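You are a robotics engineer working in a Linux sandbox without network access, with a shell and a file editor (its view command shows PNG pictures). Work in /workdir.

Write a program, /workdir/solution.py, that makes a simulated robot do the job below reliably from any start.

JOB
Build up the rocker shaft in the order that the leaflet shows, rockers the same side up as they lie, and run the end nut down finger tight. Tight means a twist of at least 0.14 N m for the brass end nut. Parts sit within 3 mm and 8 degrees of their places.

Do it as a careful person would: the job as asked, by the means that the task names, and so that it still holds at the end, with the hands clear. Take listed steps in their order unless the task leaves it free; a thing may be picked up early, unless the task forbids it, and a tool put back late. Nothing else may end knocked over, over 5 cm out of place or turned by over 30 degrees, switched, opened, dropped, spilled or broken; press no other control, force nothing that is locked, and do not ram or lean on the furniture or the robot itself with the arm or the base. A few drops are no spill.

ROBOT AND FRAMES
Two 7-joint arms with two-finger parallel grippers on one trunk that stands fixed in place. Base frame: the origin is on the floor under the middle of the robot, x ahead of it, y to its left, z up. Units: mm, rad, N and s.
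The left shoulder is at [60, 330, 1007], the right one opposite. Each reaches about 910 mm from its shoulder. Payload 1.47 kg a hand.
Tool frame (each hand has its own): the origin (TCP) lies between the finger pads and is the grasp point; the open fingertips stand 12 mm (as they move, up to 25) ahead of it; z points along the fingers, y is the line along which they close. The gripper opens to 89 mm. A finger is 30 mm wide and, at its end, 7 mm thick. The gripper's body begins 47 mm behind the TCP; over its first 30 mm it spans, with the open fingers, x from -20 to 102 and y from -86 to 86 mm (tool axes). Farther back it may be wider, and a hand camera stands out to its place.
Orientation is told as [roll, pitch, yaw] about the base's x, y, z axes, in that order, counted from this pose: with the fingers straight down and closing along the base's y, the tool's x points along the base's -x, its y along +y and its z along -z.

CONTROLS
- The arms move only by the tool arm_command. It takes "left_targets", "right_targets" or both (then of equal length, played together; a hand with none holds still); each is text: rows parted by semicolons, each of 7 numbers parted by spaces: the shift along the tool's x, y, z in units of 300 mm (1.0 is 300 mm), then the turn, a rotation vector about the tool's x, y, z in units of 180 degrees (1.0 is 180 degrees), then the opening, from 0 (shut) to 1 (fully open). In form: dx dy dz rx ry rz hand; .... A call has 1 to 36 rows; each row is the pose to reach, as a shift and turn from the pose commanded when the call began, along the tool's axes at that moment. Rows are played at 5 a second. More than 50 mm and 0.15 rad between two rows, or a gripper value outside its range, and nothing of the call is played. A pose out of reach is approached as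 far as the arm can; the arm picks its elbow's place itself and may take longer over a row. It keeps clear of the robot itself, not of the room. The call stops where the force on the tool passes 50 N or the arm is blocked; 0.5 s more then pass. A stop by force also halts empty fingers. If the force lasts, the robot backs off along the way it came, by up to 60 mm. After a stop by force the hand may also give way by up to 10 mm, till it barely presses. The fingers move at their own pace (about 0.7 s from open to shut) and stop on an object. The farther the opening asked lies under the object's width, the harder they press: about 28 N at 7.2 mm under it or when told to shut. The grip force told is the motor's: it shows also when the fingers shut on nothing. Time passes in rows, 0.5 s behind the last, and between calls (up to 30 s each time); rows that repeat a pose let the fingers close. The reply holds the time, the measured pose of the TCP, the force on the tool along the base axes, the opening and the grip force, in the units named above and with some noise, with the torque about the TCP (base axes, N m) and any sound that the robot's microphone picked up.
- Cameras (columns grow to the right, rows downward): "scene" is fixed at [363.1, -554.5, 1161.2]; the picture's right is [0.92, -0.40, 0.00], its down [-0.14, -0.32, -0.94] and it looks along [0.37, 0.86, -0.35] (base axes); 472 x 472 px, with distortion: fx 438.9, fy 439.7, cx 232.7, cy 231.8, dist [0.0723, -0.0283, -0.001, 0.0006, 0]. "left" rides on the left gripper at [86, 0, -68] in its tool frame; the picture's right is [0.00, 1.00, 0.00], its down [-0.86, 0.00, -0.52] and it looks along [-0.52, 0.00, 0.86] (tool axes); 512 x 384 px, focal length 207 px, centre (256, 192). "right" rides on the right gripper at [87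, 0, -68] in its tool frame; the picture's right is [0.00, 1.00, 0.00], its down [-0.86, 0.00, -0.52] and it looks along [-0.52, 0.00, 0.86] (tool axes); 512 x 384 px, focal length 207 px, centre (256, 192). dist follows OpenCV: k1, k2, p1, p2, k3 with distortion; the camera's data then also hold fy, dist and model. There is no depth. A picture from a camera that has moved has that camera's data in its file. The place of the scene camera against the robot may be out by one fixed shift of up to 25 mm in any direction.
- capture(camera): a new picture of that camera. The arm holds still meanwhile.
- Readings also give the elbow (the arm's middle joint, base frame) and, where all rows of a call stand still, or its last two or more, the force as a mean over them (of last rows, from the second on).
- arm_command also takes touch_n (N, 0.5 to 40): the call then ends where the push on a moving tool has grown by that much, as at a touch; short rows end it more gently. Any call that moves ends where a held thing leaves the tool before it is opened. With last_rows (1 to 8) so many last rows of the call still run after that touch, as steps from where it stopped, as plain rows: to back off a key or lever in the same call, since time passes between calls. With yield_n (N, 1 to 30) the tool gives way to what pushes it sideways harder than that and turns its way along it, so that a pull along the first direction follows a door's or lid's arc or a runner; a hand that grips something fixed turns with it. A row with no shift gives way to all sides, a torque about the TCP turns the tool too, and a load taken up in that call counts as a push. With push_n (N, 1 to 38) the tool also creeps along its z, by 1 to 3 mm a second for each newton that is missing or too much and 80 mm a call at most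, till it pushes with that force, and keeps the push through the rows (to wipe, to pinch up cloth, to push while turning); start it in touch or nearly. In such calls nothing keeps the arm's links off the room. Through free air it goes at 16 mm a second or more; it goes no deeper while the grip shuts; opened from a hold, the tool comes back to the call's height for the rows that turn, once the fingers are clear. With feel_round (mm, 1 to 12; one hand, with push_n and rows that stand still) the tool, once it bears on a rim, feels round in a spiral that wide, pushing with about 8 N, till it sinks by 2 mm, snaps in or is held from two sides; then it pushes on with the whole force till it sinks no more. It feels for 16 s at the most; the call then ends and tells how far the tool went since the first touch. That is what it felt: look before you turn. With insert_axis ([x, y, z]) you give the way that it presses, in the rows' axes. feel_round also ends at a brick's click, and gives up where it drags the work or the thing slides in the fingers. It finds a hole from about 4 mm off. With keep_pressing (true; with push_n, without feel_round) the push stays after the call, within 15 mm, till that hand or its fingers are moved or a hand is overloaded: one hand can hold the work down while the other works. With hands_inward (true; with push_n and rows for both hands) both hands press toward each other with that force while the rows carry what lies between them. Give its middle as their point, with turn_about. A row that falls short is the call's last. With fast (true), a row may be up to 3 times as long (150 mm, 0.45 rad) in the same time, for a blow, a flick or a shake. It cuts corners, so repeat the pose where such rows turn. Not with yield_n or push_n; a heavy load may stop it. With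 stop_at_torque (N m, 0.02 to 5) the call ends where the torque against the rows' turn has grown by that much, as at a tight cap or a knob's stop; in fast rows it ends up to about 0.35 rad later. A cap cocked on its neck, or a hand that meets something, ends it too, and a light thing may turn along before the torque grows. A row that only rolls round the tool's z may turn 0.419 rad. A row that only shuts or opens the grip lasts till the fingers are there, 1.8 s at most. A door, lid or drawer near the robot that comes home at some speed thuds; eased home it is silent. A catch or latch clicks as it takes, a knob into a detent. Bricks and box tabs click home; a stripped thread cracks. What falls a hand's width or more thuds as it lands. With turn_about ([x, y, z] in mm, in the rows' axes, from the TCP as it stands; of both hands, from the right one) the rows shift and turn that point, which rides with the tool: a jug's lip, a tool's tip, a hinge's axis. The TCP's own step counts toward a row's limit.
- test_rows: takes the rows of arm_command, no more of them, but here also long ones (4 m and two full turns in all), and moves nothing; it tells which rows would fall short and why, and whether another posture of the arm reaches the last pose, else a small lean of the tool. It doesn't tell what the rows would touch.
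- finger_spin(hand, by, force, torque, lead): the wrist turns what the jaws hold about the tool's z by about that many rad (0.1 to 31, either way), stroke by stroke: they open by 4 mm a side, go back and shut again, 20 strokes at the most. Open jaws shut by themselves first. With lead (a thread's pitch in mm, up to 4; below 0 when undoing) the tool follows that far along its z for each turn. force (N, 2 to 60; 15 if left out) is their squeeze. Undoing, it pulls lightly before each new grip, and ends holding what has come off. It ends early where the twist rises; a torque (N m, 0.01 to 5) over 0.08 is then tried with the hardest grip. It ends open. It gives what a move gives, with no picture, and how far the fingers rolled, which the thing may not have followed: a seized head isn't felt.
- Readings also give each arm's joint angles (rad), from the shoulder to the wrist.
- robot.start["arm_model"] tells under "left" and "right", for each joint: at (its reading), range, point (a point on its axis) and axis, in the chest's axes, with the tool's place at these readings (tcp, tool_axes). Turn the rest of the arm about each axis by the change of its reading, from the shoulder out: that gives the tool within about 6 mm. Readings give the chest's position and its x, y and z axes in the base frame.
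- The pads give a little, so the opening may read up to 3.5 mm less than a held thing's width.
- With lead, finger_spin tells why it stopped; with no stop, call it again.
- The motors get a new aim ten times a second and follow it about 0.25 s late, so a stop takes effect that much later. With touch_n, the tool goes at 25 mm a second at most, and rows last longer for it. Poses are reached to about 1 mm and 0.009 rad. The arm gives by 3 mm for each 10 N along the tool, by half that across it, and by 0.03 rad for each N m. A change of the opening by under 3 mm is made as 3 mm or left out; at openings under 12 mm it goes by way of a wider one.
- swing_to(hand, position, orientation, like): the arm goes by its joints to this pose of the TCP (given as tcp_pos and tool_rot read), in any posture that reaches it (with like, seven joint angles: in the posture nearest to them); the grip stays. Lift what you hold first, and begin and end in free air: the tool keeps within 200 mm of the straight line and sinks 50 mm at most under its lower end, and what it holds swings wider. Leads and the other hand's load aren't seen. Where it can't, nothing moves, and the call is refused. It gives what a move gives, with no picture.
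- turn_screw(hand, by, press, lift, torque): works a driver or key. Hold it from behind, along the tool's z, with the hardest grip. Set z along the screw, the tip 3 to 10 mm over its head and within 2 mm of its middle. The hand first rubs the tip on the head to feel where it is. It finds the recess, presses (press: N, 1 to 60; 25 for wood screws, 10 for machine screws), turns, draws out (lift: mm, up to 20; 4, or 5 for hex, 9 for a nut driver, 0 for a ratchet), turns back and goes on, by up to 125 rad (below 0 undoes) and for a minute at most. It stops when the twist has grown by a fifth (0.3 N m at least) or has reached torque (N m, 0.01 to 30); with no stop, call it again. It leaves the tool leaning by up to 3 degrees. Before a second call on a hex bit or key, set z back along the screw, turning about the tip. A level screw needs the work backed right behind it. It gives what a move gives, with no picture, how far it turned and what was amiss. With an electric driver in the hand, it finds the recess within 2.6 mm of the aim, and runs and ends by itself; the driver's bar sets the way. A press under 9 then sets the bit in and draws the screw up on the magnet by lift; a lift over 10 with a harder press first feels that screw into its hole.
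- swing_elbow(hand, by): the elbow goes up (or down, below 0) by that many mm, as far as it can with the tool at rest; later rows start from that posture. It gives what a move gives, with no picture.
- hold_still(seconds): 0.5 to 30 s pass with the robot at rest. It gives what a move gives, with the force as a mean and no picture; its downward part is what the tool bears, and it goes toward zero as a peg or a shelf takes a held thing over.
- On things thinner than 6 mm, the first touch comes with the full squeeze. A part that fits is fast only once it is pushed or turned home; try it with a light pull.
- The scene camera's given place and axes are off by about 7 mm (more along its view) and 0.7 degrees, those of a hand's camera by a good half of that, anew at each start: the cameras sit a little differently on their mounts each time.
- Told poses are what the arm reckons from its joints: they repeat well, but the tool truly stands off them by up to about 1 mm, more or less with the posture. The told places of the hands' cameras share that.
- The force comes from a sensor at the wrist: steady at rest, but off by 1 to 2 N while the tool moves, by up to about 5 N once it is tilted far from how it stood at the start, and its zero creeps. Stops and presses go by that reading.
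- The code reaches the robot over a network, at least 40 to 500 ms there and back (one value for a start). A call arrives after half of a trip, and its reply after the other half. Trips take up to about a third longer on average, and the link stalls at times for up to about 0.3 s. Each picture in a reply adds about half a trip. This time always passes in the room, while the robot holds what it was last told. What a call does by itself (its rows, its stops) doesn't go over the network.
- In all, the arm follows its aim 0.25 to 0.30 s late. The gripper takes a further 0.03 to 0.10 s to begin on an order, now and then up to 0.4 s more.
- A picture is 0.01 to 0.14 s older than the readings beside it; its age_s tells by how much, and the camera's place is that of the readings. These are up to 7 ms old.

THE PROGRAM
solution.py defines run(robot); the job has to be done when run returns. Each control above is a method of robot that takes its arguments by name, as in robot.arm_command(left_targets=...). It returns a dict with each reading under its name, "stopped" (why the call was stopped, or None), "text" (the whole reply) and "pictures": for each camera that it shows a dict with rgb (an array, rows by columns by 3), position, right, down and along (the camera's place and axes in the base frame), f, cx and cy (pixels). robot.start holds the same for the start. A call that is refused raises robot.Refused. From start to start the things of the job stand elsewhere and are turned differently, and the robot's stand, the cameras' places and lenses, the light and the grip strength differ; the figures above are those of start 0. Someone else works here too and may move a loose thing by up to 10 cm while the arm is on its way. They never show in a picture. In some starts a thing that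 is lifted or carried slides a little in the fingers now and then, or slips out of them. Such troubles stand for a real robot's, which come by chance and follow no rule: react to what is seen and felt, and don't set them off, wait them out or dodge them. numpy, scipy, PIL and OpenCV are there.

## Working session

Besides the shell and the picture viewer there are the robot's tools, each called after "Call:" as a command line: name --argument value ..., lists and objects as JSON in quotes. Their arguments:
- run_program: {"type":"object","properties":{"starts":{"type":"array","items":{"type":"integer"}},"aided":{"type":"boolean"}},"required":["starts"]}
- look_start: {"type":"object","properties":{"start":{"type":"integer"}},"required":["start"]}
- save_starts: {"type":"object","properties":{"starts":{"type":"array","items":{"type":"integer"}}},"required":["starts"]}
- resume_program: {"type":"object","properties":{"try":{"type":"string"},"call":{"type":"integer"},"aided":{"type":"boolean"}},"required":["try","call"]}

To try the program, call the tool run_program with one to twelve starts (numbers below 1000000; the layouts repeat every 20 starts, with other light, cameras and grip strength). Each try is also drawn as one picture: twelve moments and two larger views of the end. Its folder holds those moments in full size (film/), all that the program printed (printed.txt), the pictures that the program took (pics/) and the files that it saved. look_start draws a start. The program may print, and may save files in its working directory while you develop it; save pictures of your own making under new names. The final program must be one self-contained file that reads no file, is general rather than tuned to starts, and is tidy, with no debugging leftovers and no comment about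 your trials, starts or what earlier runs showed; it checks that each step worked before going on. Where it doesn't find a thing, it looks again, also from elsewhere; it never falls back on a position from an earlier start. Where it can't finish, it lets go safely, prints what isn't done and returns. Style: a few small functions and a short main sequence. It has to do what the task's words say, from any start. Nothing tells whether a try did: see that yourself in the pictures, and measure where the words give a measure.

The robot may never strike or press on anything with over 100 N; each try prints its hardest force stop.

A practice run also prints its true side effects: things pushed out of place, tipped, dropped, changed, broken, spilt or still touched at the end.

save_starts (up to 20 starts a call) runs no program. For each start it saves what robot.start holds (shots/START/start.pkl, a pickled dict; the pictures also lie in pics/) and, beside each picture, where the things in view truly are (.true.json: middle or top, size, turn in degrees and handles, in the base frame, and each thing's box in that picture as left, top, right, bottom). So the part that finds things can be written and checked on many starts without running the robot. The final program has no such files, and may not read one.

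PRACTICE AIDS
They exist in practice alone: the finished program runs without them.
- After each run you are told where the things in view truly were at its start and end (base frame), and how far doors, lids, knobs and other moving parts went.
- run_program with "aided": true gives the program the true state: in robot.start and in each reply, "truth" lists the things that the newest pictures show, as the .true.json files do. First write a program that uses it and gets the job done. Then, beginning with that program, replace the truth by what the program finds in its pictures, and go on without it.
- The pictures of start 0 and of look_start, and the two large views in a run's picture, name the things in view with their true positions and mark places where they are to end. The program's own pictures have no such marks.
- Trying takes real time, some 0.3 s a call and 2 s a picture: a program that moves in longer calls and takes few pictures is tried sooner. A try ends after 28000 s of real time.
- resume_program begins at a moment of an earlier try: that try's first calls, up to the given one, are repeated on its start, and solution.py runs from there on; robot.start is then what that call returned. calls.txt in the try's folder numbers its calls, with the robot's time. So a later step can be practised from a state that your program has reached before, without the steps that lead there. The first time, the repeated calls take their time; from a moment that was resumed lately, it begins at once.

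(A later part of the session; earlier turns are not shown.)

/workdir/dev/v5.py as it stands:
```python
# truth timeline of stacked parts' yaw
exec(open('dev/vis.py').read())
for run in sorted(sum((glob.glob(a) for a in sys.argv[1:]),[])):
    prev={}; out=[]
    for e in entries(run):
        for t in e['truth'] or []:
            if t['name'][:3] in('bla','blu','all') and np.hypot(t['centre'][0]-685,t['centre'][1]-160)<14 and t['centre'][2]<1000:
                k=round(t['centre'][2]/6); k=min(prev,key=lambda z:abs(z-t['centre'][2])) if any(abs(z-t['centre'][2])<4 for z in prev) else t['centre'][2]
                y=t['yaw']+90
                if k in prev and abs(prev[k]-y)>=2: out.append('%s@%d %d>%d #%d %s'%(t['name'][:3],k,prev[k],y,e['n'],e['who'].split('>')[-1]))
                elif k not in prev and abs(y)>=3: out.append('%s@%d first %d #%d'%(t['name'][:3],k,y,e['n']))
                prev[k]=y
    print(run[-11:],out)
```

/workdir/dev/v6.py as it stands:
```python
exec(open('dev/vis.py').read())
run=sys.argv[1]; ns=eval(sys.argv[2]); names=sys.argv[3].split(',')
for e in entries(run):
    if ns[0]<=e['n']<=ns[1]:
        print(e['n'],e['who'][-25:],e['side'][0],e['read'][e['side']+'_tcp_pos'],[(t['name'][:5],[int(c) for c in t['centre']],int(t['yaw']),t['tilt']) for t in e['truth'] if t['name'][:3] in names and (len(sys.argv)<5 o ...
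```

```bash
cd /workdir; grep -n -E '^   #(4[0-9][0-9]|50[0-9]) |SPIN|SEATED|FOUND|trying' runs/026_start41/printed.txt | awk -F: '$1>430' | cut -c1-230 | sed -n 1,90p
```

```text
437:   #400 t770 add_part>add_part>slide_on>sink r arm_c p[682.5, 153.6, 1033.3] w30.9 F[-0.5, -0.1, -0.2] q[0.6, 0.7, 0.0, 1.1, 0.4, 0.7, 2.5] stopped in row 12 (right hand): the force on the tool changed by as much as was asked;
438:   #401 t777 add_part>add_part>slide_on>feel_down r arm_c p[681.4, 153.5, 1023.9] w30.9 F[-0.4, -0.3, 1.2] q[0.6, 0.7, 0.0, 1.2, 0.4, 0.7, 2.5] stopped in row 1 (right hand): it sank and bears again, or is held from two sides;
439:   #402 t778 add_part>add_part>release>open r arm_c p[681.4, 153.5, 1023.6] w45.1 F[-0.2, 0.0, 0.4] q[0.6, 0.7, 0.0, 1.2, 0.4, 0.7, 2.5]  
440:   #403 t780 add_part>add_part>release r arm_c p[681.4, 153.3, 1113.5] w45.1 F[-0.2, -0.4, 0.7] q[0.6, 0.8, 0.0, 0.8, 0.3, 1.0, 2.6]  
441:   #404 add_part>add_part>release picture
442:   #405 t781 add_part>add_part>release>back_off r arm_c p[631.5, 67.0, 1113.1] w45.1 F[-0.3, 0.2, 0.6] q[0.5, 0.3, 0.0, 1.5, 0.5, 0.8, 2.4]  
443:SEATED collar (array([-0.45, -0.15,  0.  ]), 0.0, np.float64(0.6965298652648926)) 1.1999999999999886
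444:   #406 t784 add_part>look_down_on>go>park>travel>swing r swing p[420.2, -300.6, 1037.0] w45.1 F[-0.2, -0.1, 0.5] q[-0.1, -0.7, -0.0, 2.6, 0.5, 0.9, 2.1]  
445:   #407 t790 add_part>look_down_on>go>travel>swing l swing p[572.2, 132.0, 1052.7] w88.8 F[0.5, -0.2, -0.4] q[0.5, -0.1, 0.0, 2.1, -0.7, 0.7, -2.0]  
446:   #408 t790 add_part>look_down_on>open l arm_c p[572.5, 131.8, 1052.6] w88.8 F[0.7, -0.1, -0.4] q[0.5, -0.1, 0.0, 2.1, -0.7, 0.7, -2.0]  
447:   #409 t792 add_part>look_down_on l arm_c p[679.9, 154.2, 1094.5] w88.8 F[0.7, -0.2, -0.4] q[0.4, 0.2, -0.0, 1.7, -0.5, 0.7, -2.3]  
448:   #410 add_part>look_down_on picture
449:   #411 t793 add_part>close_on>open l arm_c p[680.1, 154.4, 1094.9] w80.8 F[0.6, -0.3, -0.4] q[0.4, 0.2, -0.0, 1.7, -0.5, 0.7, -2.3]  
450:   #412 t794 add_part>close_on l arm_c p[680.3, 153.9, 1039.5] w80.8 F[0.6, -0.2, -0.3] q[0.4, 0.2, -0.1, 1.8, -0.6, 0.6, -2.2]  
451:   #413 t797 add_part>close_on l arm_c p[680.1, 154.7, 1004.8] w80.8 F[0.8, -0.3, -0.3] q[0.4, 0.2, -0.1, 1.9, -0.7, 0.5, -2.1]  
452:   #414 t798 add_part>close_on>open l arm_c p[679.4, 153.0, 1006.2] w65.5 F[-1.9, -1.2, 1.6] q[0.4, 0.2, -0.1, 1.9, -0.7, 0.5, -2.1]  
453:   #415 t800 add_part l arm_c p[677.5, 155.4, 1006.1] w65.5 F[0.7, -3.4, 0.8] q[0.2, 0.2, 0.0, 2.0, -0.4, 0.3, -2.6]  
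454:   #416 t801 add_part>release>open l arm_c p[678.4, 157.6, 1004.9] w80.8 F[0.7, -0.2, -0.6] q[0.2, 0.2, 0.0, 2.0, -0.4, 0.3, -2.6]  
455:   #417 t802 add_part>release l arm_c p[678.5, 158.1, 1092.5] w80.8 F[0.7, -0.3, -0.5] q[0.2, 0.1, 0.1, 1.9, -0.3, 0.5, -2.7]  
456:   #418 add_part>release picture
457:   #419 t804 add_part>release>back_off l arm_c p[578.6, 169.0, 1089.7] w80.8 F[0.2, 0.0, -1.0] q[0.2, -0.2, 0.1, 2.2, -0.3, 0.5, -2.7]  
459:   #420 t810 add_part>add_part>fetch>look_for>survey>go>park>travel>swing l swing p[420.9, 299.6, 1037.8] w80.8 F[0.4, -0.4, -0.5] q[-0.1, -0.7, 0.0, 2.6, 0.5, 0.9, 2.1]  
460:   #421 t814 add_part>add_part>fetch>look_for>survey>go>travel>swing r swing p[662.6, -86.7, 1000.2] w45.1 F[-0.4, 0.1, 0.6] q[0.4, 0.6, -0.0, 1.1, 0.1, 1.4, 1.9]  
461:   #422 t815 add_part>add_part>fetch>look_for>survey>open r arm_c p[662.5, -86.6, 1000.2] w88.4 F[-0.2, 0.1, 0.9] q[0.4, 0.6, -0.0, 1.1, 0.1, 1.4, 1.9]  
462:   #423 add_part>add_part>fetch>look_for>survey picture
463:   #424 t821 tch>take_aim>look_at_shaft>look_down_on>go>park>travel>swing r swing p[420.1, -300.9, 1036.8] w88.4 F[-0.3, 0.2, 0.7] q[-0.1, -0.7, -0.0, 2.6, 0.5, 0.9, 2.1]  
464:   #425 t824 rt>fetch>take_aim>look_at_shaft>look_down_on>go>travel>swing l swing p[580.7, 189.4, 1052.6] w80.8 F[0.2, -0.2, -0.3] q[0.2, 0.2, 0.0, 1.5, -0.0, 1.4, 2.4]  
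465:   #426 t825 part>add_part>fetch>take_aim>look_at_shaft>look_down_on>open l arm_c p[581.0, 189.5, 1053.3] w45.6 F[0.2, -0.4, -0.2] q[0.2, 0.2, 0.0, 1.5, -0.0, 1.4, 2.4]  
466:   #427 t827 add_part>add_part>fetch>take_aim>look_at_shaft>look_down_on l arm_c p[663.4, 166.7, 1107.1] w45.6 F[0.3, -0.2, -0.2] q[0.3, 0.8, -0.0, 0.4, 0.0, 1.9, 2.4]  
467:   #428 add_part>add_part>fetch>take_aim>look_at_shaft>look_down_on picture
468:   #429 t828 add_part>add_part>fetch>take_aim>look_at_shaft>back_off l arm_c p[612.9, 253.4, 1106.9] w45.6 F[0.5, -0.4, -0.2] q[0.2, 0.3, -0.1, 1.2, 0.0, 1.6, 2.2]  
469:   #430 t830 add_part>add_part>fetch>look_closely>go>travel>swing l swing p[607.6, 42.9, 1057.0] w45.6 F[0.2, -0.5, -0.2] q[0.5, 0.6, -0.1, 1.0, 0.0, 1.6, 2.6]  
470:   #431 t831 add_part>add_part>fetch>look_closely>go>travel>swing l swing p[647.5, 44.0, 869.2] w45.6 F[0.3, -0.2, -0.1] q[0.5, 0.7, -0.1, 1.3, 0.1, 1.1, 2.5]  
471:   #432 t832 add_part>add_part>fetch>look_closely>open l arm_c p[647.4, 44.1, 868.7] w39.7 F[0.2, -0.1, -0.2] q[0.5, 0.7, -0.1, 1.3, 0.1, 1.1, 2.5]  
472:   #433 add_part>add_part>fetch>look_closely picture
473:FOUND nut [646.02597186  44.75606    751.92999268] 59.0 0.7388019561767578 -120 0 14 (0.0, 0.0) 
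474:   #434 t834 add_part>add_part>fetch>pick_up>close_on l arm_c p[646.3, 44.2, 813.9] w39.7 F[0.4, -0.1, 0.4] q[0.5, 0.8, -0.1, 1.3, 0.1, 1.0, 2.5]  
475:   #435 t836 add_part>add_part>fetch>pick_up>close_on l arm_c p[646.5, 44.8, 778.7] w39.7 F[0.2, -0.4, -0.3] q[0.5, 0.8, -0.1, 1.4, 0.1, 0.9, 2.5]  
476:   #436 t837 add_part>add_part>fetch>pick_up>close_on>open l arm_c p[646.6, 44.7, 779.1] w26.0 F[0.4, -0.5, -0.1] q[0.5, 0.8, -0.1, 1.4, 0.1, 0.9, 2.5]  
477:   #437 t839 add_part>add_part>fetch>pick_up l arm_c p[646.4, 44.9, 869.4] w26.0 F[-0.1, -0.2, -0.7] q[0.5, 0.7, -0.1, 1.3, 0.1, 1.1, 2.5]  
478:   #438 t840 add_part>add_part>fit_nut>bring_over_shaft>travel>swing l swing p[567.1, 44.8, 1057.0] w26.0 F[0.2, -0.5, -0.9] q[0.6, 0.4, -0.1, 1.3, 0.0, 1.5, 2.6]  
479:   #439 t841 add_part>add_part>fit_nut>bring_over_shaft>travel>swing l swing p[581.2, 190.0, 1053.2] w26.0 F[0.4, 0.1, -0.5] q[0.3, 0.2, -0.1, 1.5, 0.0, 1.4, 2.4]  
480:   #440 add_part>add_part>fit_nut>bring_over_shaft picture
481:   #441 t843 add_part>add_part>fit_nut>bring_over_shaft l arm_c p[690.0, 155.2, 1053.6] w26.0 F[0.4, -0.2, -1.0] q[0.3, 0.9, -0.1, 0.5, 0.0, 1.8, 2.4]  
482:   #442 t846 add_part>add_part>fit_nut>run_down l arm_c p[689.9, 155.0, 1042.3] w26.0 F[0.1, -0.2, 0.3] q[0.3, 0.8, -0.1, 0.7, 0.0, 1.7, 2.4] stopped in row 11 (left hand): the force on the tool changed by as much as was asked
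483:   #443 t868 add_part>add_part>fit_nut>run_down>screw l finge p[689.0, 155.4, 1040.7] w0.0 F[0.2, -0.1, 0.1] q[0.2, 0.8, 0.2, 0.7, -0.1, 1.7, 0.3] the grip shut on nothing ['heard: thud']
484:SPIN rolled 5.2 False
485:   #444 t869 add_part>add_part>fit_nut>run_down l arm_c p[689.6, 155.7, 1041.4] w0.0 F[0.3, -0.4, -0.1] q[0.2, 0.8, 0.1, 0.7, -0.1, 1.7, 0.3]  
486:   #445 t870 add_part>add_part>fit_nut>release>open l arm_c p[689.6, 155.9, 1041.1] w39.9 F[0.4, -0.2, -0.2] q[0.2, 0.8, 0.1, 0.7, -0.1, 1.7, 0.3]  
487:   #446 t872 add_part>add_part>fit_nut>release l arm_c p[688.4, 155.5, 1061.4] w39.9 F[0.3, -0.1, -0.3] q[0.3, 0.9, 0.1, 0.4, -0.1, 1.8, 0.8]  
488:   #447 add_part>add_part>fit_nut>release picture
489:   #448 t873 add_part>add_part>fit_nut>release>back_off l arm_c p[688.8, 157.2, 1060.9] w39.9 F[0.3, -0.4, -0.1] q[0.3, 0.9, 0.1, 0.4, -0.1, 1.8, 0.8]  
490:SEATED nut None 0.0
491:the nut is not tight on the shaft; trying again
492:   #449 t876 add_part>add_part>fetch>look_for>survey>go>travel>swing l swing p[600.9, 355.3, 990.9] w39.9 F[0.4, -0.3, 0.0] q[-0.0, 0.2, -0.1, 1.7, 0.1, 1.2, 1.4]  
493:   #450 t878 add_part>add_part>fetch>look_for>survey>open l arm_c p[601.6, 354.4, 992.6] w88.8 F[0.4, -0.4, -0.4] q[-0.0, 0.2, -0.1, 1.7, 0.1, 1.2, 1.4]  
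494:   #451 add_part>add_part>fetch>look_for>survey picture
495:   #452 t883 add_part>add_part>fetch>look_for>survey>go>park>travel>swing l swing p[419.8, 300.2, 1036.5] w88.8 F[0.4, -0.2, -0.7] q[-0.1, -0.7, 0.0, 2.6, 0.5, 0.9, 2.1]  
496:   #453 t885 add_part>add_part>fetch>look_for>survey>go>travel>swing r swing p[598.5, -45.6, 991.5] w88.4 F[-0.4, -0.2, 0.4] q[0.5, 0.4, -0.0, 1.4, 0.1, 1.3, 2.0]  
497:   #454 add_part>add_part>fetch>look_for>survey picture
498:   #455 t894 add_part>add_part>fetch>look_closely>go>travel>swing r swing p[721.2, 59.3, 872.3] w88.4 F[-0.5, -0.2, 0.5] q[0.4, 0.8, 0.1, 1.4, 0.6, 0.3, 2.2]  
499:   #456 t895 add_part>add_part>fetch>look_closely>open r arm_c p[721.4, 59.3, 872.5] w39.9 F[-0.4, -0.1, 0.5] q[0.4, 0.8, 0.1, 1.4, 0.6, 0.3, 2.2]  
500:   #457 add_part>add_part>fetch>look_closely picture
501:FOUND nut [726.02597186  67.45606    751.92999268] 55.199999999999996 0.6551702618598938 0 40.0 14 (-4, 0) SHIFT
502:   #458 t896 add_part>add_part>fetch>pick_up>close_on r arm_c p[719.8, 60.0, 818.5] w39.9 F[-0.2, 0.2, 0.9] q[0.4, 0.9, 0.2, 1.4, 0.7, 0.3, 2.1]  
503:   #459 t899 add_part>add_part>fetch>pick_up>close_on r arm_c p[719.6, 58.3, 782.7] w39.9 F[-0.5, -0.1, 0.6] q[0.4, 1.0, 0.2, 1.4, 0.7, 0.2, 2.0]  
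504:   #460 t900 add_part>add_part>fetch>pick_up>close_on>open r arm_c p[719.6, 58.3, 783.0] w26.0 F[-0.2, 0.0, 0.9] q[0.4, 1.0, 0.2, 1.4, 0.7, 0.2, 2.0]  
505:   #461 t902 add_part>add_part>fetch>pick_up r arm_c p[719.1, 58.1, 873.5] w26.0 F[-0.3, -0.1, -0.2] q[0.4, 0.8, 0.1, 1.4, 0.6, 0.4, 2.1]  
506:   #462 t906 add_part>add_part>fetch>lay_down>travel>swing r swing p[720.6, 56.7, 1056.5] w26.0 F[-0.4, -0.5, -0.2] q[0.5, 0.6, 0.0, 1.2, 0.4, 0.8, 2.4]  
507:   #463 add_part>add_part>fetch>lay_down>travel>swing REFUSED it found no way there; nothing moved
508:   #464 add_part>add_part>fetch>lay_down>travel>swing>swing REFUSED it found no way there; nothing moved
509:   #465 t908 add_part>add_part>fetch>lay_down>travel>swing>swing>swing r swing p[687.1, 54.6, 1046.8] w26.0 F[0.0, -0.4, 0.2] q[0.5, 0.5, 0.0, 1.3, 0.2, 0.7, 1.3]  
510:   #466 t910 add_part>add_part>fetch>lay_down>travel>swing>swing>swing r swing p[656.3, 47.4, 1044.7] w26.0 F[-0.1, -0.3, 0.1] q[0.6, 0.4, 0.0, 1.5, -0.1, 0.7, 0.2]  
511:   #467 add_part>add_part>fetch>lay_down>travel>swing>swing REFUSED it found no way there; nothing moved
512:   #468 t913 add_part>add_part>fetch>lay_down>travel>swing>swing>swing r swing p[628.6, 40.5, 1048.7] w26.0 F[-0.1, -0.3, 0.3] q[0.6, 0.3, 0.0, 1.6, -0.4, 0.7, -0.9]  
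513:   #469 t915 add_part>add_part>fetch>lay_down>travel>swing>swing>swing r swing p[602.7, 33.5, 1057.7] w26.0 F[-0.6, -0.1, -0.1] q[0.7, 0.2, -0.0, 1.7, -0.7, 0.7, -2.0]  
514:   #470 t916 add_part>add_part>fetch>lay_down>travel>swing r swing p[683.2, 33.5, 872.9] w26.0 F[-0.1, 0.0, 0.1] q[0.8, 0.7, -0.2, 1.6, -0.7, 0.4, -1.9]  
515:   #471 t917 add_part>add_part>fetch>lay_down r arm_c p[682.5, 33.6, 829.2] w26.0 F[-0.3, 0.0, 0.2] q[0.8, 0.8, -0.3, 1.6, -0.8, 0.3, -1.8]  
516:   #472 t921 add_part>add_part>fetch>lay_down r arm_c p[683.3, 34.2, 783.6] w26.0 F[-0.3, -0.4, 0.3] q[0.8, 0.9, -0.3, 1.6, -0.8, 0.2, -1.7]  
517:   #473 t923 add_part>add_part>fetch>lay_down>let_go>open r arm_c p[682.9, 34.0, 783.6] w40.3 F[-0.5, -0.3, 0.5] q[0.8, 0.9, -0.3, 1.6, -0.8, 0.2, -1.7]  
518:   #474 t924 add_part>add_part>fetch>lay_down>let_go r arm_c p[682.8, 33.8, 873.9] w40.3 F[-0.1, 0.1, 0.7] q[0.7, 0.7, -0.2, 1.6, -0.7, 0.4, -1.9]  
519:   #475 t930 add_part>add_part>fetch>look_closely>go>park>travel>swing r swing p[420.2, -300.2, 1037.0] w40.3 F[-0.2, -0.3, 0.5] q[-0.1, -0.7, 0.0, 2.6, 0.5, 0.9, 2.1]  
520:the left arm found no free way; trying again
521:   #476 t933 add_part>add_part>fetch>look_for>survey>go>travel>swing r swing p[638.0, -165.5, 951.8] w40.3 F[-0.4, 0.0, 0.2] q[0.3, 0.4, -0.0, 1.5, 0.1, 1.2, 1.8]  
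522:   #477 t934 add_part>add_part>fetch>look_for>survey>open r arm_c p[637.5, -165.9, 952.3] w88.8 F[-0.2, -0.2, 0.7] q[0.3, 0.4, -0.0, 1.5, 0.1, 1.2, 1.8]  
523:   #478 add_part>add_part>fetch>look_for>survey picture
524:   #479 t940 add_part>add_part>fetch>look_closely>go>park>travel>swing r swing p[420.2, -300.4, 1037.0] w88.8 F[-0.2, -0.3, 0.6] q[-0.1, -0.7, -0.0, 2.6, 0.5, 0.9, 2.1]  
525:the left arm found no free way; trying again
526:   #480 t943 add_part>add_part>fetch>look_for>survey>go>travel>swing r swing p[663.2, -85.4, 999.9] w88.8 F[-0.3, -0.2, 0.6] q[0.4, 0.6, -0.1, 1.1, 0.1, 1.4, 1.9]  
527:   #481 add_part>add_part>fetch>look_for>survey picture
```

```bash
cd /workdir; python dev/summ.py runs/026_start47 runs/026_start48 runs/026_start44 | cut -c1-220 | uniq -f1; python dev/v5.py 'runs/026_start4[1478]'
```

```text
runs/026_start47 bla:-0/-0 F ped:-0/-3 blu:1/1 spr:-0/-0 F bla:-0/-0 F ped:-1/-2 F blu:-1/0 spr:-0/-1 bla:-1/-0 F ped:-1/-1 F blu:-2/-9 
    #274 STRAIGHTENED blue rocker -7.1 0.5 | 
    #288 STRAIGHTENED blue rocker -0.2 -0.4 | col:-0/-0 
    #320 SPOILT -13.9 | spin 10.0 False spin 10.0 False spin 10.0 False spin 8.9 True nut:-0/-15 
    #368 STRAIGHTENED nut 0.0 0.4 | 
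    #368 The rocker shaft is built up and its nut is tight. | 
    #369 end t 847.1 |
runs/026_start48 F bla:-5/-0 
    #60 STRAIGHTENED black rocker 3.3 0.0 | 
    #71 LOST add_part>add_part>fetch>pick_up p[621.0, 310.8, 870.1] 
    #71 the pedestal slipped in the fingers; trying again | ped:-0/-6 
    #110 STRAIGHTENED pedestal -6.5 -0.1 | 
    #123 STRAIGHTENED pedestal -0.1 -0.1 | F blu:-1/0 spr:-0/-2 F 
    #191 the black rocker did not go down the shaft; trying again | F bla:-0/-0 F ped:-1/-2 F blu:-0/0 spr:-0/-1 bla:-0/-0 ped:-0/-0 F blu:-0/-3 F col:-0/-0 
    #389 SPOILT -13.7 | spin 10.0 False spin 10.0 False spin 10.0 False spin 7.6 True nut:-0/-17 
    #436 STRAIGHTENED nut 0.0 2.0 | 
    #436 The rocker shaft is built up and its nut is tight. | 
    #437 end t 985.7 |
runs/026_start44 F bla:-4/-0 
    #60 STRAIGHTENED black rocker -1.2 0.0 | F ped:-0/-2 F blu:2/0 spr:-0/1 F bla:-3/-0 F ped:-0/-4 blu:0/1 F spr:-0/0 F bla:-2/-0 F ped:-1/-4 F blu:0/-0 F col:-0/-2 
    #311 SPOILT -10.9 | spin 10.0 False spin 10.0 False spin 10.0 False spin 8.0 True nut:-0/-12 
    #358 STRAIGHTENED nut 0.0 1.5 | 
    #358 The rocker shaft is built up and its nut is tight. | 
    #359 end t 850.5 |
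026_start41 ['bla@950 first -5 #285', 'bla@950 -5>-1 #299 release', 'all@968 0>2 #385 release', 'blu@986 -2>-42 #418 release', 'all@968 2>6 #418 release']
026_start44 ['bla@786 first -5 #45', 'bla@786 -5>-2 #59 release', 'bla@868 first -3 #146', 'bla@950 first -3 #226', 'blu@986 -2>-14 #310 release', 'blu@986 -13>-3 #357 release']
026_start47 ['all@968 1>-9 #259 release', 'blu@986 -2>7 #273 release', 'all@968 -9>1 #273 release', 'blu@986 7>-1 #287 release', 'blu@986 -1>-18 #319 release', 'all@886 0>10 #353 release', 'blu@986 -18>-15 #353 release', 'all@968 0>14 #353 release', 'bla@950 -1>-3 #353 release', 'blu@986 -15>-3 #367 release']
026_start48 ['bla@786 first -6 #45', 'all@804 first 181 #95', 'bla@786 -5>0 #109 release', 'all@804 181>187 #109 release', 'all@804 187>181 #122 release', 'all@968 1>-3 #355 release', 'blu@986 -1>-19 #388 release', 'blu@986 -19>-4 #435 release']
```

```bash
cd /workdir; grep -E '^   #(3[2-6][0-9]) |SPIN' runs/026_start47/printed.txt | cut -c1-250 | sed 's/add_part>//g'; python dev/v6.py runs/026_start47 300,370 blu,bla,all,bra,roc 770 | cut -c1-600
```

```text
   #320 t610 release>back_off l arm_c p[577.2, 157.0, 1091.5] w80.9 F[-0.1, -1.1, 0.9] q[0.3, -0.2, 0.1, 2.2, -0.4, 0.5, -2.6]  
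   #321 t617 fetch>look_for>survey>go>park>travel>swing l swing p[419.4, 300.1, 1037.1] w80.3 F[-0.5, -0.6, 0.7] q[-0.1, -0.7, 0.0, 2.6, 0.5, 0.9, 2.1]  
   #322 t620 fetch>look_for>survey>go>travel>swing r swing p[662.6, -88.3, 998.4] w45.2 F[-0.2, 0.0, 0.1] q[0.4, 0.6, -0.0, 1.1, 0.1, 1.4, 1.9]  
   #323 t621 fetch>look_for>survey>open r arm_c p[662.9, -89.3, 998.4] w88.4 F[-0.1, 0.0, 0.1] q[0.4, 0.6, -0.0, 1.1, 0.1, 1.4, 1.9]  
   #324 fetch>look_for>survey picture
   #325 t625 tch>take_aim>look_at_shaft>look_down_on>go>park>travel>swing r swing p[419.4, -300.5, 1036.4] w88.4 F[-1.3, 1.8, -0.9] q[-0.1, -0.7, -0.0, 2.6, 0.5, 0.9, 2.1]  
   #326 t628 rt>fetch>take_aim>look_at_shaft>look_down_on>go>travel>swing l swing p[580.5, 187.2, 1051.6] w80.3 F[0.0, -0.5, 0.3] q[0.3, 0.2, -0.0, 1.5, 0.0, 1.4, 2.4]  
   #327 t629 part>fetch>take_aim>look_at_shaft>look_down_on>open l arm_c p[579.6, 186.9, 1051.3] w45.5 F[0.0, -0.7, 0.0] q[0.3, 0.2, -0.0, 1.5, 0.0, 1.4, 2.4]  
   #328 t630 fetch>take_aim>look_at_shaft>look_down_on l arm_c p[663.2, 164.3, 1105.4] w45.5 F[-0.1, -0.3, -0.3] q[0.3, 0.8, -0.0, 0.4, 0.0, 1.9, 2.4]  
   #329 fetch>take_aim>look_at_shaft>look_down_on picture
   #330 t633 fetch>take_aim>look_at_shaft>back_off l arm_c p[613.0, 250.8, 1106.0] w45.5 F[0.0, -0.7, 0.0] q[0.2, 0.3, -0.1, 1.2, 0.0, 1.6, 2.2]  
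   #331 t634 fetch>look_closely>go>travel>swing l swing p[607.3, 41.0, 1054.7] w45.5 F[0.2, -1.1, 0.0] q[0.5, 0.6, -0.1, 1.0, 0.0, 1.6, 2.5]  
   #332 t636 fetch>look_closely>go>travel>swing l swing p[647.0, 41.8, 867.3] w45.5 F[0.1, -0.5, 0.2] q[0.5, 0.7, -0.1, 1.3, 0.1, 1.1, 2.5]  
   #333 t638 fetch>look_closely>open l arm_c p[646.6, 42.0, 867.1] w39.7 F[-0.1, -0.5, 0.1] q[0.5, 0.7, -0.1, 1.3, 0.1, 1.1, 2.5]  
   #334 fetch>look_closely picture
   #335 t639 fetch>pick_up>close_on l arm_c p[645.3, 43.5, 812.4] w39.7 F[-0.3, -0.6, 0.8] q[0.5, 0.8, -0.1, 1.3, 0.1, 1.0, 2.5]  
   #336 t641 fetch>pick_up>close_on l arm_c p[645.6, 43.5, 777.0] w39.7 F[0.2, -0.8, 0.1] q[0.5, 0.8, -0.1, 1.4, 0.1, 0.9, 2.5]  
   #337 t642 fetch>pick_up>close_on>open l arm_c p[645.7, 43.4, 777.3] w26.1 F[0.4, -1.0, 0.3] q[0.5, 0.8, -0.1, 1.4, 0.1, 0.9, 2.5]  
   #338 t644 fetch>pick_up l arm_c p[645.4, 43.8, 867.2] w26.1 F[0.3, -0.8, -0.5] q[0.5, 0.7, -0.1, 1.3, 0.1, 1.1, 2.5]  
   #339 t645 fit_nut>bring_over_shaft>travel>swing l swing p[564.4, 43.1, 1055.2] w26.1 F[0.0, -0.4, -0.7] q[0.6, 0.4, -0.1, 1.3, 0.0, 1.5, 2.6]  
   #340 t647 fit_nut>bring_over_shaft>travel>swing l swing p[580.3, 185.2, 1050.7] w26.1 F[0.0, -0.5, 0.2] q[0.3, 0.2, -0.1, 1.5, 0.0, 1.4, 2.4]  
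   #341 fit_nut>bring_over_shaft picture
   #342 t649 fit_nut>bring_over_shaft l arm_c p[685.9, 156.1, 1051.1] w26.1 F[0.3, -0.3, 0.0] q[0.3, 0.8, -0.1, 0.7, 0.0, 1.7, 2.4]  
   #343 t651 fit_nut>run_down l arm_c p[685.0, 158.5, 1041.4] w26.1 F[-3.7, 0.5, -0.6] q[0.3, 0.8, -0.1, 0.7, 0.0, 1.7, 2.3] stopped in row 8 (left hand): the force on the tool changed by as much as was asked; the commanded pose now
   #344 t682 fit_nut>run_down>screw l finge p[684.2, 157.3, 1038.4] w39.1 F[-0.1, -0.5, 0.2] q[0.1, 0.7, 0.3, 0.8, -0.2, 1.6, -1.3]  
SPIN rolled 10.0 False
   #345 t683 fit_nut>run_down l arm_c p[685.6, 158.0, 1038.7] w39.1 F[0.2, -0.6, 0.3] q[0.1, 0.7, 0.3, 0.8, -0.2, 1.6, -1.3]  
   #346 t722 fit_nut>run_down>screw l finge p[684.3, 157.4, 1036.9] w39.1 F[0.1, -1.0, 0.3] q[0.1, 0.7, 0.4, 0.9, -0.2, 1.6, -1.9]  
SPIN rolled 10.0 False
   #347 t723 fit_nut>run_down l arm_c p[685.7, 157.3, 1036.6] w39.1 F[0.0, -0.8, 0.4] q[0.1, 0.7, 0.4, 0.8, -0.2, 1.6, -1.9]  
   #348 t761 fit_nut>run_down>screw l finge p[684.6, 156.7, 1035.5] w39.1 F[0.0, -0.2, 0.2] q[0.1, 0.7, 0.4, 0.8, -0.3, 1.6, -2.4]  
SPIN rolled 10.0 False
   #349 t762 fit_nut>run_down l arm_c p[684.7, 158.0, 1034.5] w39.1 F[0.0, -0.6, 0.2] q[0.1, 0.7, 0.4, 0.8, -0.3, 1.6, -2.4]  
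   #350 t809 fit_nut>run_down>screw l finge p[684.4, 156.9, 1033.3] w39.1 F[-0.1, -0.4, -0.1] q[0.1, 0.7, 0.3, 0.9, -0.2, 1.6, -1.6] the twist at the wrist rose to the torque asked for 
SPIN rolled 8.9 True
   #351 t810 fit_nut>release>open l arm_c p[684.4, 156.8, 1033.2] w39.1 F[-0.5, -0.5, 0.0] q[0.1, 0.7, 0.3, 0.9, -0.2, 1.6, -1.6]  
   #352 t813 fit_nut>release l arm_c p[682.5, 156.9, 1071.4] w39.1 F[-0.7, -0.3, 0.5] q[0.2, 0.9, 0.2, 0.5, -0.1, 1.8, -2.6]  
   #353 fit_nut>release picture
   #354 t815 fit_nut>release>back_off l arm_c p[584.6, 137.2, 1072.3] w39.1 F[-0.4, -0.5, 0.8] q[0.2, 0.3, 0.2, 1.4, -0.1, 1.5, -2.5]  
   #355 t821 fit_nut>true_up>straighten>look_down_on>go>park>travel>swing l swing p[419.3, 299.5, 1036.6] w39.1 F[0.1, -0.5, 1.0] q[-0.1, -0.7, 0.0, 2.6, 0.5, 0.9, 2.1]  
   #356 t827 part>fit_nut>true_up>straighten>look_down_on>go>travel>swing r swing p[567.0, 157.6, 1050.7] w88.4 F[-0.2, 2.4, -1.5] q[1.0, 0.5, -0.1, 1.3, -0.6, 1.0, -1.9]  
   #357 t827 d_part>fit_nut>true_up>straighten>look_down_on>open r arm_c p[567.2, 157.2, 1050.8] w88.4 F[-0.3, 2.3, -1.6] q[1.0, 0.5, -0.1, 1.3, -0.6, 1.0, -1.9]  
   #358 t829 fit_nut>true_up>straighten>look_down_on r arm_c p[676.2, 151.0, 1093.1] w88.4 F[-0.2, 2.2, -0.6] q[0.8, 1.0, -0.1, 0.4, -0.5, 1.3, -2.3]  
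   #359 fit_nut>true_up>straighten>look_down_on picture
   #360 t830 fit_nut>true_up>straighten>close_on>open r arm_c p[676.2, 151.2, 1092.6] w80.3 F[-0.2, 2.5, -1.6] q[0.8, 1.0, -0.1, 0.4, -0.5, 1.3, -2.3]  
   #361 t832 fit_nut>true_up>straighten>close_on r arm_c p[677.9, 153.3, 1037.9] w80.3 F[-0.4, 2.3, -1.9] q[0.8, 0.9, 0.0, 0.8, -0.6, 1.0, -2.1]  
   #362 t834 fit_nut>true_up>straighten>close_on r arm_c p[678.3, 152.8, 1002.8] w80.3 F[-0.5, 2.4, -1.5] q[0.8, 0.8, -0.0, 0.9, -0.6, 1.0, -2.1]  
   #363 t835 fit_nut>true_up>straighten>close_on>open r arm_c p[676.9, 153.1, 1004.7] w65.5 F[-7.1, -2.5, 0.9] q[0.8, 0.8, -0.0, 0.9, -0.6, 1.0, -2.1]  
   #364 t836 fit_nut>true_up>straighten r arm_c p[678.2, 151.2, 1004.5] w65.5 F[-5.4, -0.3, 0.1] q[0.7, 0.7, 0.1, 1.2, -0.6, 0.7, -2.3]  
   #365 t838 fit_nut>true_up>straighten>release>open r arm_c p[678.1, 151.1, 1004.5] w80.9 F[-0.8, 2.3, -1.3] q[0.7, 0.7, 0.1, 1.2, -0.6, 0.7, -2.3]  
   #366 t839 fit_nut>true_up>straighten>release r arm_c p[679.1, 151.4, 1091.1] w80.9 F[-1.1, 2.7, -1.3] q[0.7, 0.7, 0.1, 0.9, -0.5, 0.9, -2.4]  
   #367 fit_nut>true_up>straighten>release picture
   #368 t841 dd_part>fit_nut>true_up>straighten>release>back_off r arm_c p[581.4, 130.0, 1090.4] w80.9 F[-0.7, 2.3, -0.9] q[0.7, 0.3, 0.2, 1.5, -0.6, 0.8, -2.2]  
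   #369 t847 withdraw>park>travel>swing r swing p[419.9, -300.1, 1036.9] w80.9 F[-1.0, 1.5, -0.4] q[-0.1, -0.7, 0.0, 2.6, 0.5, 0.9, 2.1]  
300 add_part>bring_over_shaft r [627.3, 56.2, 1054.8] [('black', [686, 156, 868], -91, 0), ('alloy', [676, 160, 886], -89, 0), ('blue ', [687, 155, 986], -91, 0), ('black', [686, 156, 786], -92, 0), ('alloy', [675, 160, 968], -90, 0), ('blue ', [686, 156, 904], -92, 0), ('black', [686, 156, 950], -91, 0), ('alloy', [676, 160, 804], -89, 0), ('blue ', [687, 155, 822], -91, 0), ('rocke', [685, 160, 884], -90, 0)]
305 add_part>add_part>release r [682.6, 151.5, 1111.4] [('black', [686, 156, 868], -91, 0), ('alloy', [676, 160, 886], -89, 0), ('blue ', [687, 155, 986], -91, 0), ('black', [686, 156, 786], -92, 0), ('alloy', [675, 160, 968], -90, 0), ('blue ', [686, 156, 904], -92, 0), ('black', [686, 156, 950], -91, 0), ('alloy', [676, 160, 804], -89, 0), ('blue ', [687, 155, 822], -91, 0), ('rocke', [685, 160, 884], -90, 0)]
311 add_part>look_down_on l [679.8, 150.9, 1093.1] [('black', [686, 156, 868], -91, 0), ('alloy', [676, 160, 886], -89, 0), ('blue ', [687, 155, 986], -91, 0), ('black', [686, 156, 786], -92, 0), ('alloy', [675, 160, 968], -90, 0), ('blue ', [686, 156, 904], -92, 0), ('black', [686, 156, 950], -91, 0), ('alloy', [676, 160, 804], -89, 0), ('blue ', [687, 155, 822], -91, 0), ('rocke', [685, 160, 884], -90, 0)]
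319 add_part>release l [677.5, 152.9, 1091.2] [('black', [686, 156, 868], -91, 0), ('alloy', [676, 160, 886], -90, 0), ('blue ', [685, 155, 986], -108, 0), ('black', [686, 156, 786], -92, 0), ('alloy', [675, 160, 968], -90, 0), ('blue ', [686, 156, 904], -92, 0), ('black', [686, 156, 950], -91, 0), ('alloy', [676, 160, 804], -89, 0), ('blue ', [687, 155, 822], -91, 0), ('rocke', [685, 160, 884], -90, 0)]
324 art>fetch>look_for>survey r [662.9, -89.3, 998.4] [('black', [686, 156, 868], -91, 0), ('alloy', [676, 160, 886], -90, 0), ('blue ', [685, 155, 986], -108, 0), ('black', [686, 156, 786], -92, 0), ('alloy', [675, 160, 968], -90, 0), ('blue ', [686, 156, 904], -92, 0), ('black', [686, 156, 950], -91, 0), ('alloy', [676, 160, 804], -89, 0), ('blue ', [687, 155, 822], -91, 0), ('rocke', [685, 160, 884], -90, 0)]
329 ook_at_shaft>look_down_on l [663.2, 164.3, 1105.4] [('black', [686, 156, 868], -91, 0), ('alloy', [676, 160, 886], -90, 0), ('blue ', [685, 155, 986], -108, 0), ('black', [686, 156, 786], -92, 0), ('alloy', [675, 160, 968], -90, 0), ('blue ', [686, 156, 904], -92, 0), ('black', [686, 156, 950], -91, 0), ('alloy', [676, 160, 804], -89, 0), ('blue ', [687, 155, 822], -91, 0), ('rocke', [685, 160, 884], -90, 0)]
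334 d_part>fetch>look_closely l [646.6, 42.0, 867.1] [('black', [686, 156, 868], -91, 0), ('alloy', [676, 160, 886], -90, 0), ('blue ', [685, 155, 986], -108, 0), ('black', [686, 156, 786], -92, 0), ('alloy', [675, 160, 968], -90, 0), ('blue ', [686, 156, 904], -92, 0), ('black', [686, 156, 950], -91, 0), ('alloy', [676, 160, 804], -89, 0), ('blue ', [687, 155, 822], -91, 0), ('rocke', [685, 160, 884], -90, 0), ('rocke', [1064, 216, 873], -79, 0)]
341 >fit_nut>bring_over_shaft l [580.3, 185.2, 1050.7] [('black', [686, 156, 868], -91, 0), ('alloy', [676, 160, 886], -90, 0), ('blue ', [685, 155, 986], -108, 0), ('black', [686, 156, 786], -92, 0), ('alloy', [675, 160, 968], -90, 0), ('blue ', [686, 156, 904], -92, 0), ('black', [686, 156, 950], -91, 0), ('alloy', [676, 160, 804], -89, 0), ('blue ', [687, 155, 822], -91, 0), ('brass', [580, 187, 1031], -91, 0), ('rocke', [685, 160, 884], -90, 0)]
353 >add_part>fit_nut>release l [682.5, 156.9, 1071.4] [('black', [686, 153, 868], -90, 0), ('alloy', [675, 156, 886], -80, 0), ('blue ', [685, 153, 986], -105, 0), ('black', [686, 153, 786], -91, 0), ('alloy', [676, 155, 968], -76, 0), ('blue ', [686, 153, 904], -92, 0), ('black', [686, 153, 950], -93, 0), ('alloy', [675, 157, 804], -88, 0), ('blue ', [686, 153, 822], -90, 0), ('brass', [685, 158, 1012], 160, 0), ('rocke', [685, 158, 884], -90, 0)]
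359 p>straighten>look_down_on r [676.2, 151.0, 1093.1] [('black', [686, 153, 868], -90, 0), ('alloy', [675, 156, 886], -80, 0), ('blue ', [685, 153, 986], -105, 0), ('black', [686, 153, 786], -91, 0), ('alloy', [676, 155, 968], -76, 0), ('blue ', [686, 153, 904], -92, 0), ('black', [686, 153, 950], -93, 0), ('alloy', [675, 157, 804], -88, 0), ('blue ', [686, 153, 822], -90, 0), ('brass', [685, 158, 1012], 160, 0), ('rocke', [685, 158, 884], -90, 0)]
367 rue_up>straighten>release r [679.1, 151.4, 1091.1] [('black', [686, 153, 868], -90, 0), ('alloy', [675, 156, 886], -80, 0), ('blue ', [686, 153, 986], -93, 0), ('black', [686, 153, 786], -91, 0), ('alloy', [675, 155, 968], -77, 0), ('blue ', [686, 153, 904], -92, 0), ('black', [686, 153, 950], -93, 0), ('alloy', [675, 157, 804], -88, 0), ('blue ', [686, 153, 822], -90, 0), ('brass', [685, 158, 1012], 160, 0), ('rocke', [685, 158, 884], -90, 0)]
```

```bash
cd /workdir; grep -h -E 'fit_nut>run_down l arm_c.*stopped|fit_nut>run_down r arm_c.*stopped' runs/02[2-6]*/printed.txt | cut -c1-140 | sed 's/add_part>//g'; python dev/v6.py runs/026_start41 400,460 blu,bra,roc 745 | cut -c1-500
```

```text
   #336 t614 fit_nut>run_down l arm_c p[685.7, 159.0, 1040.6] w25.9 F[-0.1, -0.1, 0.5] q[0.3, 0.7, -0.1, 0.8, 0.0, 1.6, 2.3] stoppe
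   #352 t652 fit_nut>run_down l arm_c p[686.3, 161.2, 1040.4] w25.9 F[0.6, 0.1, 0.2] q[0.3, 0.7, -0.1, 0.8, 0.0, 1.6, 2.3] stopped 
   #361 t664 fit_nut>run_down l arm_c p[687.0, 158.9, 1041.3] w26.0 F[-0.8, 0.4, -3.1] q[0.3, 0.8, -0.1, 0.7, 0.0, 1.7, 2.3] stoppe
   #320 t640 fit_nut>run_down l arm_c p[686.1, 158.3, 1042.0] w25.9 F[-0.3, 0.7, -0.6] q[0.3, 0.7, -0.1, 0.8, 0.0, 1.6, 2.3] stoppe
   #354 t619 fit_nut>run_down l arm_c p[684.9, 159.5, 1041.4] w26.0 F[-0.3, 0.0, 0.9] q[0.3, 0.7, -0.1, 0.8, 0.0, 1.6, 2.3] stopped
   #373 t809 fit_nut>run_down l arm_c p[684.8, 159.3, 1040.2] w25.9 F[0.1, -0.3, 0.2] q[0.3, 0.7, -0.1, 0.8, 0.0, 1.6, 2.3] stopped
   #332 t693 fit_nut>run_down l arm_c p[684.6, 160.6, 1040.3] w26.0 F[-0.1, 0.0, 1.1] q[0.3, 0.7, -0.1, 0.8, 0.0, 1.6, 2.3] stopped
   #314 t581 fit_nut>run_down l arm_c p[685.8, 159.3, 1041.3] w25.9 F[-0.3, 0.4, -0.4] q[0.3, 0.7, -0.1, 0.8, 0.0, 1.6, 2.3] stoppe
   #317 t566 fit_nut>run_down l arm_c p[685.4, 160.5, 1040.9] w25.9 F[-3.4, 0.5, 0.2] q[0.3, 0.7, -0.1, 0.8, 0.0, 1.6, 2.3] stopped
   #329 t703 fit_nut>run_down l arm_c p[685.0, 160.7, 1045.1] w26.1 F[0.6, 0.5, 0.2] q[0.3, 0.7, -0.1, 0.8, 0.0, 1.6, 2.3] stopped 
   #356 t755 fit_nut>run_down l arm_c p[684.9, 160.7, 1041.0] w26.1 F[1.7, -0.7, 0.6] q[0.3, 0.7, -0.1, 0.8, 0.0, 1.6, 2.3] stopped
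   #335 t648 fit_nut>run_down l arm_c p[684.9, 160.6, 1041.1] w26.0 F[0.3, -0.2, 0.3] q[0.3, 0.7, -0.1, 0.8, 0.0, 1.6, 2.3] stopped
   #303 t583 fit_nut>run_down l arm_c p[685.2, 159.6, 1042.0] w26.0 F[3.0, 0.2, -0.5] q[0.3, 0.7, -0.1, 0.8, 0.0, 1.6, 2.3] stopped
   #389 t759 fit_nut>run_down l arm_c p[685.7, 159.8, 1041.5] w25.8 F[0.1, -0.3, -0.1] q[0.3, 0.7, -0.1, 0.8, 0.0, 1.6, 2.
   #331 t711 fit_nut>run_down l arm_c p[686.9, 158.9, 1039.1] w26.0 F[-3.9, 1.0, -0.4] q[0.3, 0.8, -0.1, 0.8, 0.0, 1.6, 2.
   #364 t701 fit_nut>run_down l arm_c p[685.2, 160.1, 1041.7] w26.0 F[-0.6, -0.6, 0.3] q[0.3, 0.7, -0.1, 0.8, 0.0, 1.6, 2.
   #328 t673 fit_nut>run_down l arm_c p[685.5, 160.1, 1041.0] w26.0 F[0.2, 0.1, 0.1] q[0.3, 0.7, -0.1, 0.8, 0.0, 1.6, 2.3]
   #369 t783 fit_nut>run_down l arm_c p[685.8, 157.9, 1041.2] w25.9 F[0.2, -0.1, -0.1] q[0.3, 0.7, -0.1, 0.8, 0.1, 1.6, 2.
   #442 t846 fit_nut>run_down l arm_c p[689.9, 155.0, 1042.3] w26.0 F[0.1, -0.2, 0.3] q[0.3, 0.8, -0.1, 0.7, 0.0, 1.7, 2.4
   #398 t873 fit_nut>run_down l arm_c p[685.2, 159.1, 1041.4] w25.9 F[-0.1, 0.0, 0.0] q[0.3, 0.7, -0.1, 0.8, 0.0, 1.6, 2.3
   #334 t662 fit_nut>run_down l arm_c p[684.9, 160.1, 1042.5] w26.0 F[0.1, 0.2, -0.8] q[0.3, 0.7, -0.1, 0.8, 0.0, 1.6, 2.3
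   #320 t609 fit_nut>run_down l arm_c p[686.4, 159.6, 1040.2] w26.1 F[-5.7, 1.7, -2.1] q[0.3, 0.8, -0.0, 0.7, 0.0, 1.7, 2.
   #350 t658 fit_nut>run_down l arm_c p[685.4, 159.9, 1041.5] w26.0 F[-0.1, 0.3, -0.4] q[0.3, 0.7, -0.1, 0.8, 0.0, 1.6, 2.
   #343 t651 fit_nut>run_down l arm_c p[685.0, 158.5, 1041.4] w26.1 F[-3.7, 0.5, -0.6] q[0.3, 0.8, -0.1, 0.7, 0.0, 1.7, 2.
   #412 t796 fit_nut>run_down l arm_c p[685.0, 160.3, 1042.5] w26.0 F[-0.1, 0.4, 0.2] q[0.3, 0.7, -0.1, 0.8, 0.0, 1.6, 2.3
   #357 t790 fit_nut>run_down l arm_c p[685.1, 160.1, 1040.8] w25.8 F[-0.1, -1.2, 1.1] q[0.3, 0.7, -0.1, 0.8, 0.0, 1.6, 2.
404 add_part>add_part>release r [681.4, 153.3, 1113.5] [('blue ', [687, 155, 986], -92, 0), ('blue ', [687, 155, 904], -92, 0), ('blue ', [687, 155, 822], -92, 0), ('brass', [645, 45, 758], -90, 0), ('rocke', [685, 160, 884], -90, 0), ('rocke', [735, 160, 752], -90, 0)]
410 add_part>look_down_on l [679.9, 154.2, 1094.5] [('blue ', [687, 155, 986], -92, 0), ('blue ', [687, 155, 904], -92, 0), ('blue ', [687, 155, 822], -92, 0), ('brass', [645, 45, 758], -90, 0), ('rocke', [685, 160, 884], -90, 0), ('rocke', [735, 160, 752], -90, 0)]
418 add_part>release l [678.5, 158.1, 1092.5] [('blue ', [684, 156, 986], -132, 0), ('blue ', [687, 155, 904], -92, 0), ('blue ', [687, 155, 822], -92, 0), ('brass', [645, 45, 758], -90, 0), ('rocke', [686, 160, 884], -90, 0), ('rocke', [735, 160, 752], -90, 0)]
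423 art>fetch>look_for>survey r [662.5, -86.6, 1000.2] [('blue ', [684, 156, 986], -132, 0), ('blue ', [687, 155, 904], -92, 0), ('blue ', [687, 155, 822], -92, 0), ('brass', [645, 45, 758], -90, 0), ('rocke', [686, 160, 884], -90, 0), ('rocke', [735, 160, 752], -90, 0)]
428 ook_at_shaft>look_down_on l [663.4, 166.7, 1107.1] [('blue ', [684, 156, 986], -132, 0), ('blue ', [687, 155, 904], -92, 0), ('blue ', [687, 155, 822], -92, 0), ('brass', [645, 45, 758], -90, 0), ('rocke', [686, 160, 884], -90, 0), ('rocke', [735, 160, 752], -90, 0)]
433 d_part>fetch>look_closely l [647.4, 44.1, 868.7] [('blue ', [684, 156, 986], -132, 0), ('blue ', [687, 155, 904], -92, 0), ('blue ', [687, 155, 822], -92, 0), ('brass', [645, 45, 758], -90, 0), ('rocke', [686, 160, 884], -90, 0), ('rocke', [735, 160, 752], -90, 0), ('rocke', [1061, 212, 873], -99, 0)]
440 >fit_nut>bring_over_shaft l [581.2, 190.0, 1053.2] [('blue ', [684, 156, 986], -132, 0), ('blue ', [687, 155, 904], -92, 0), ('blue ', [687, 155, 822], -92, 0), ('brass', [581, 190, 1033], -89, 1), ('rocke', [686, 160, 884], -90, 0), ('rocke', [735, 160, 752], -90, 0)]
447 >add_part>fit_nut>release l [688.4, 155.5, 1061.4] [('blue ', [684, 155, 986], -132, 0), ('blue ', [687, 155, 904], -92, 0), ('blue ', [687, 155, 822], -92, 0), ('brass', [725, 67, 758], 87, 180), ('rocke', [686, 160, 884], -90, 0), ('rocke', [735, 160, 752], -90, 0), ('rocke', [1061, 212, 873], -99, 0)]
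451 art>fetch>look_for>survey l [601.6, 354.4, 992.6] [('blue ', [684, 155, 986], -132, 0), ('blue ', [687, 155, 904], -92, 0), ('blue ', [687, 155, 822], -92, 0), ('brass', [725, 67, 758], 87, 180), ('rocke', [686, 160, 884], -90, 0), ('rocke', [735, 160, 752], -90, 0)]
454 art>fetch>look_for>survey r [598.5, -45.6, 991.5] [('blue ', [684, 155, 986], -132, 0), ('blue ', [687, 155, 904], -92, 0), ('blue ', [687, 155, 822], -92, 0), ('brass', [725, 67, 758], 87, 180), ('rocke', [686, 160, 884], -90, 0), ('rocke', [735, 160, 752], -90, 0)]
457 d_part>fetch>look_closely r [721.4, 59.3, 872.5] [('blue ', [684, 155, 986], -132, 0), ('blue ', [687, 155, 904], -92, 0), ('blue ', [687, 155, 822], -92, 0), ('brass', [725, 67, 758], 87, 180), ('rocke', [686, 160, 884], -90, 0), ('rocke', [735, 160, 752], -90, 0), ('rocke', [1061, 212, 873], -99, 0)]
```

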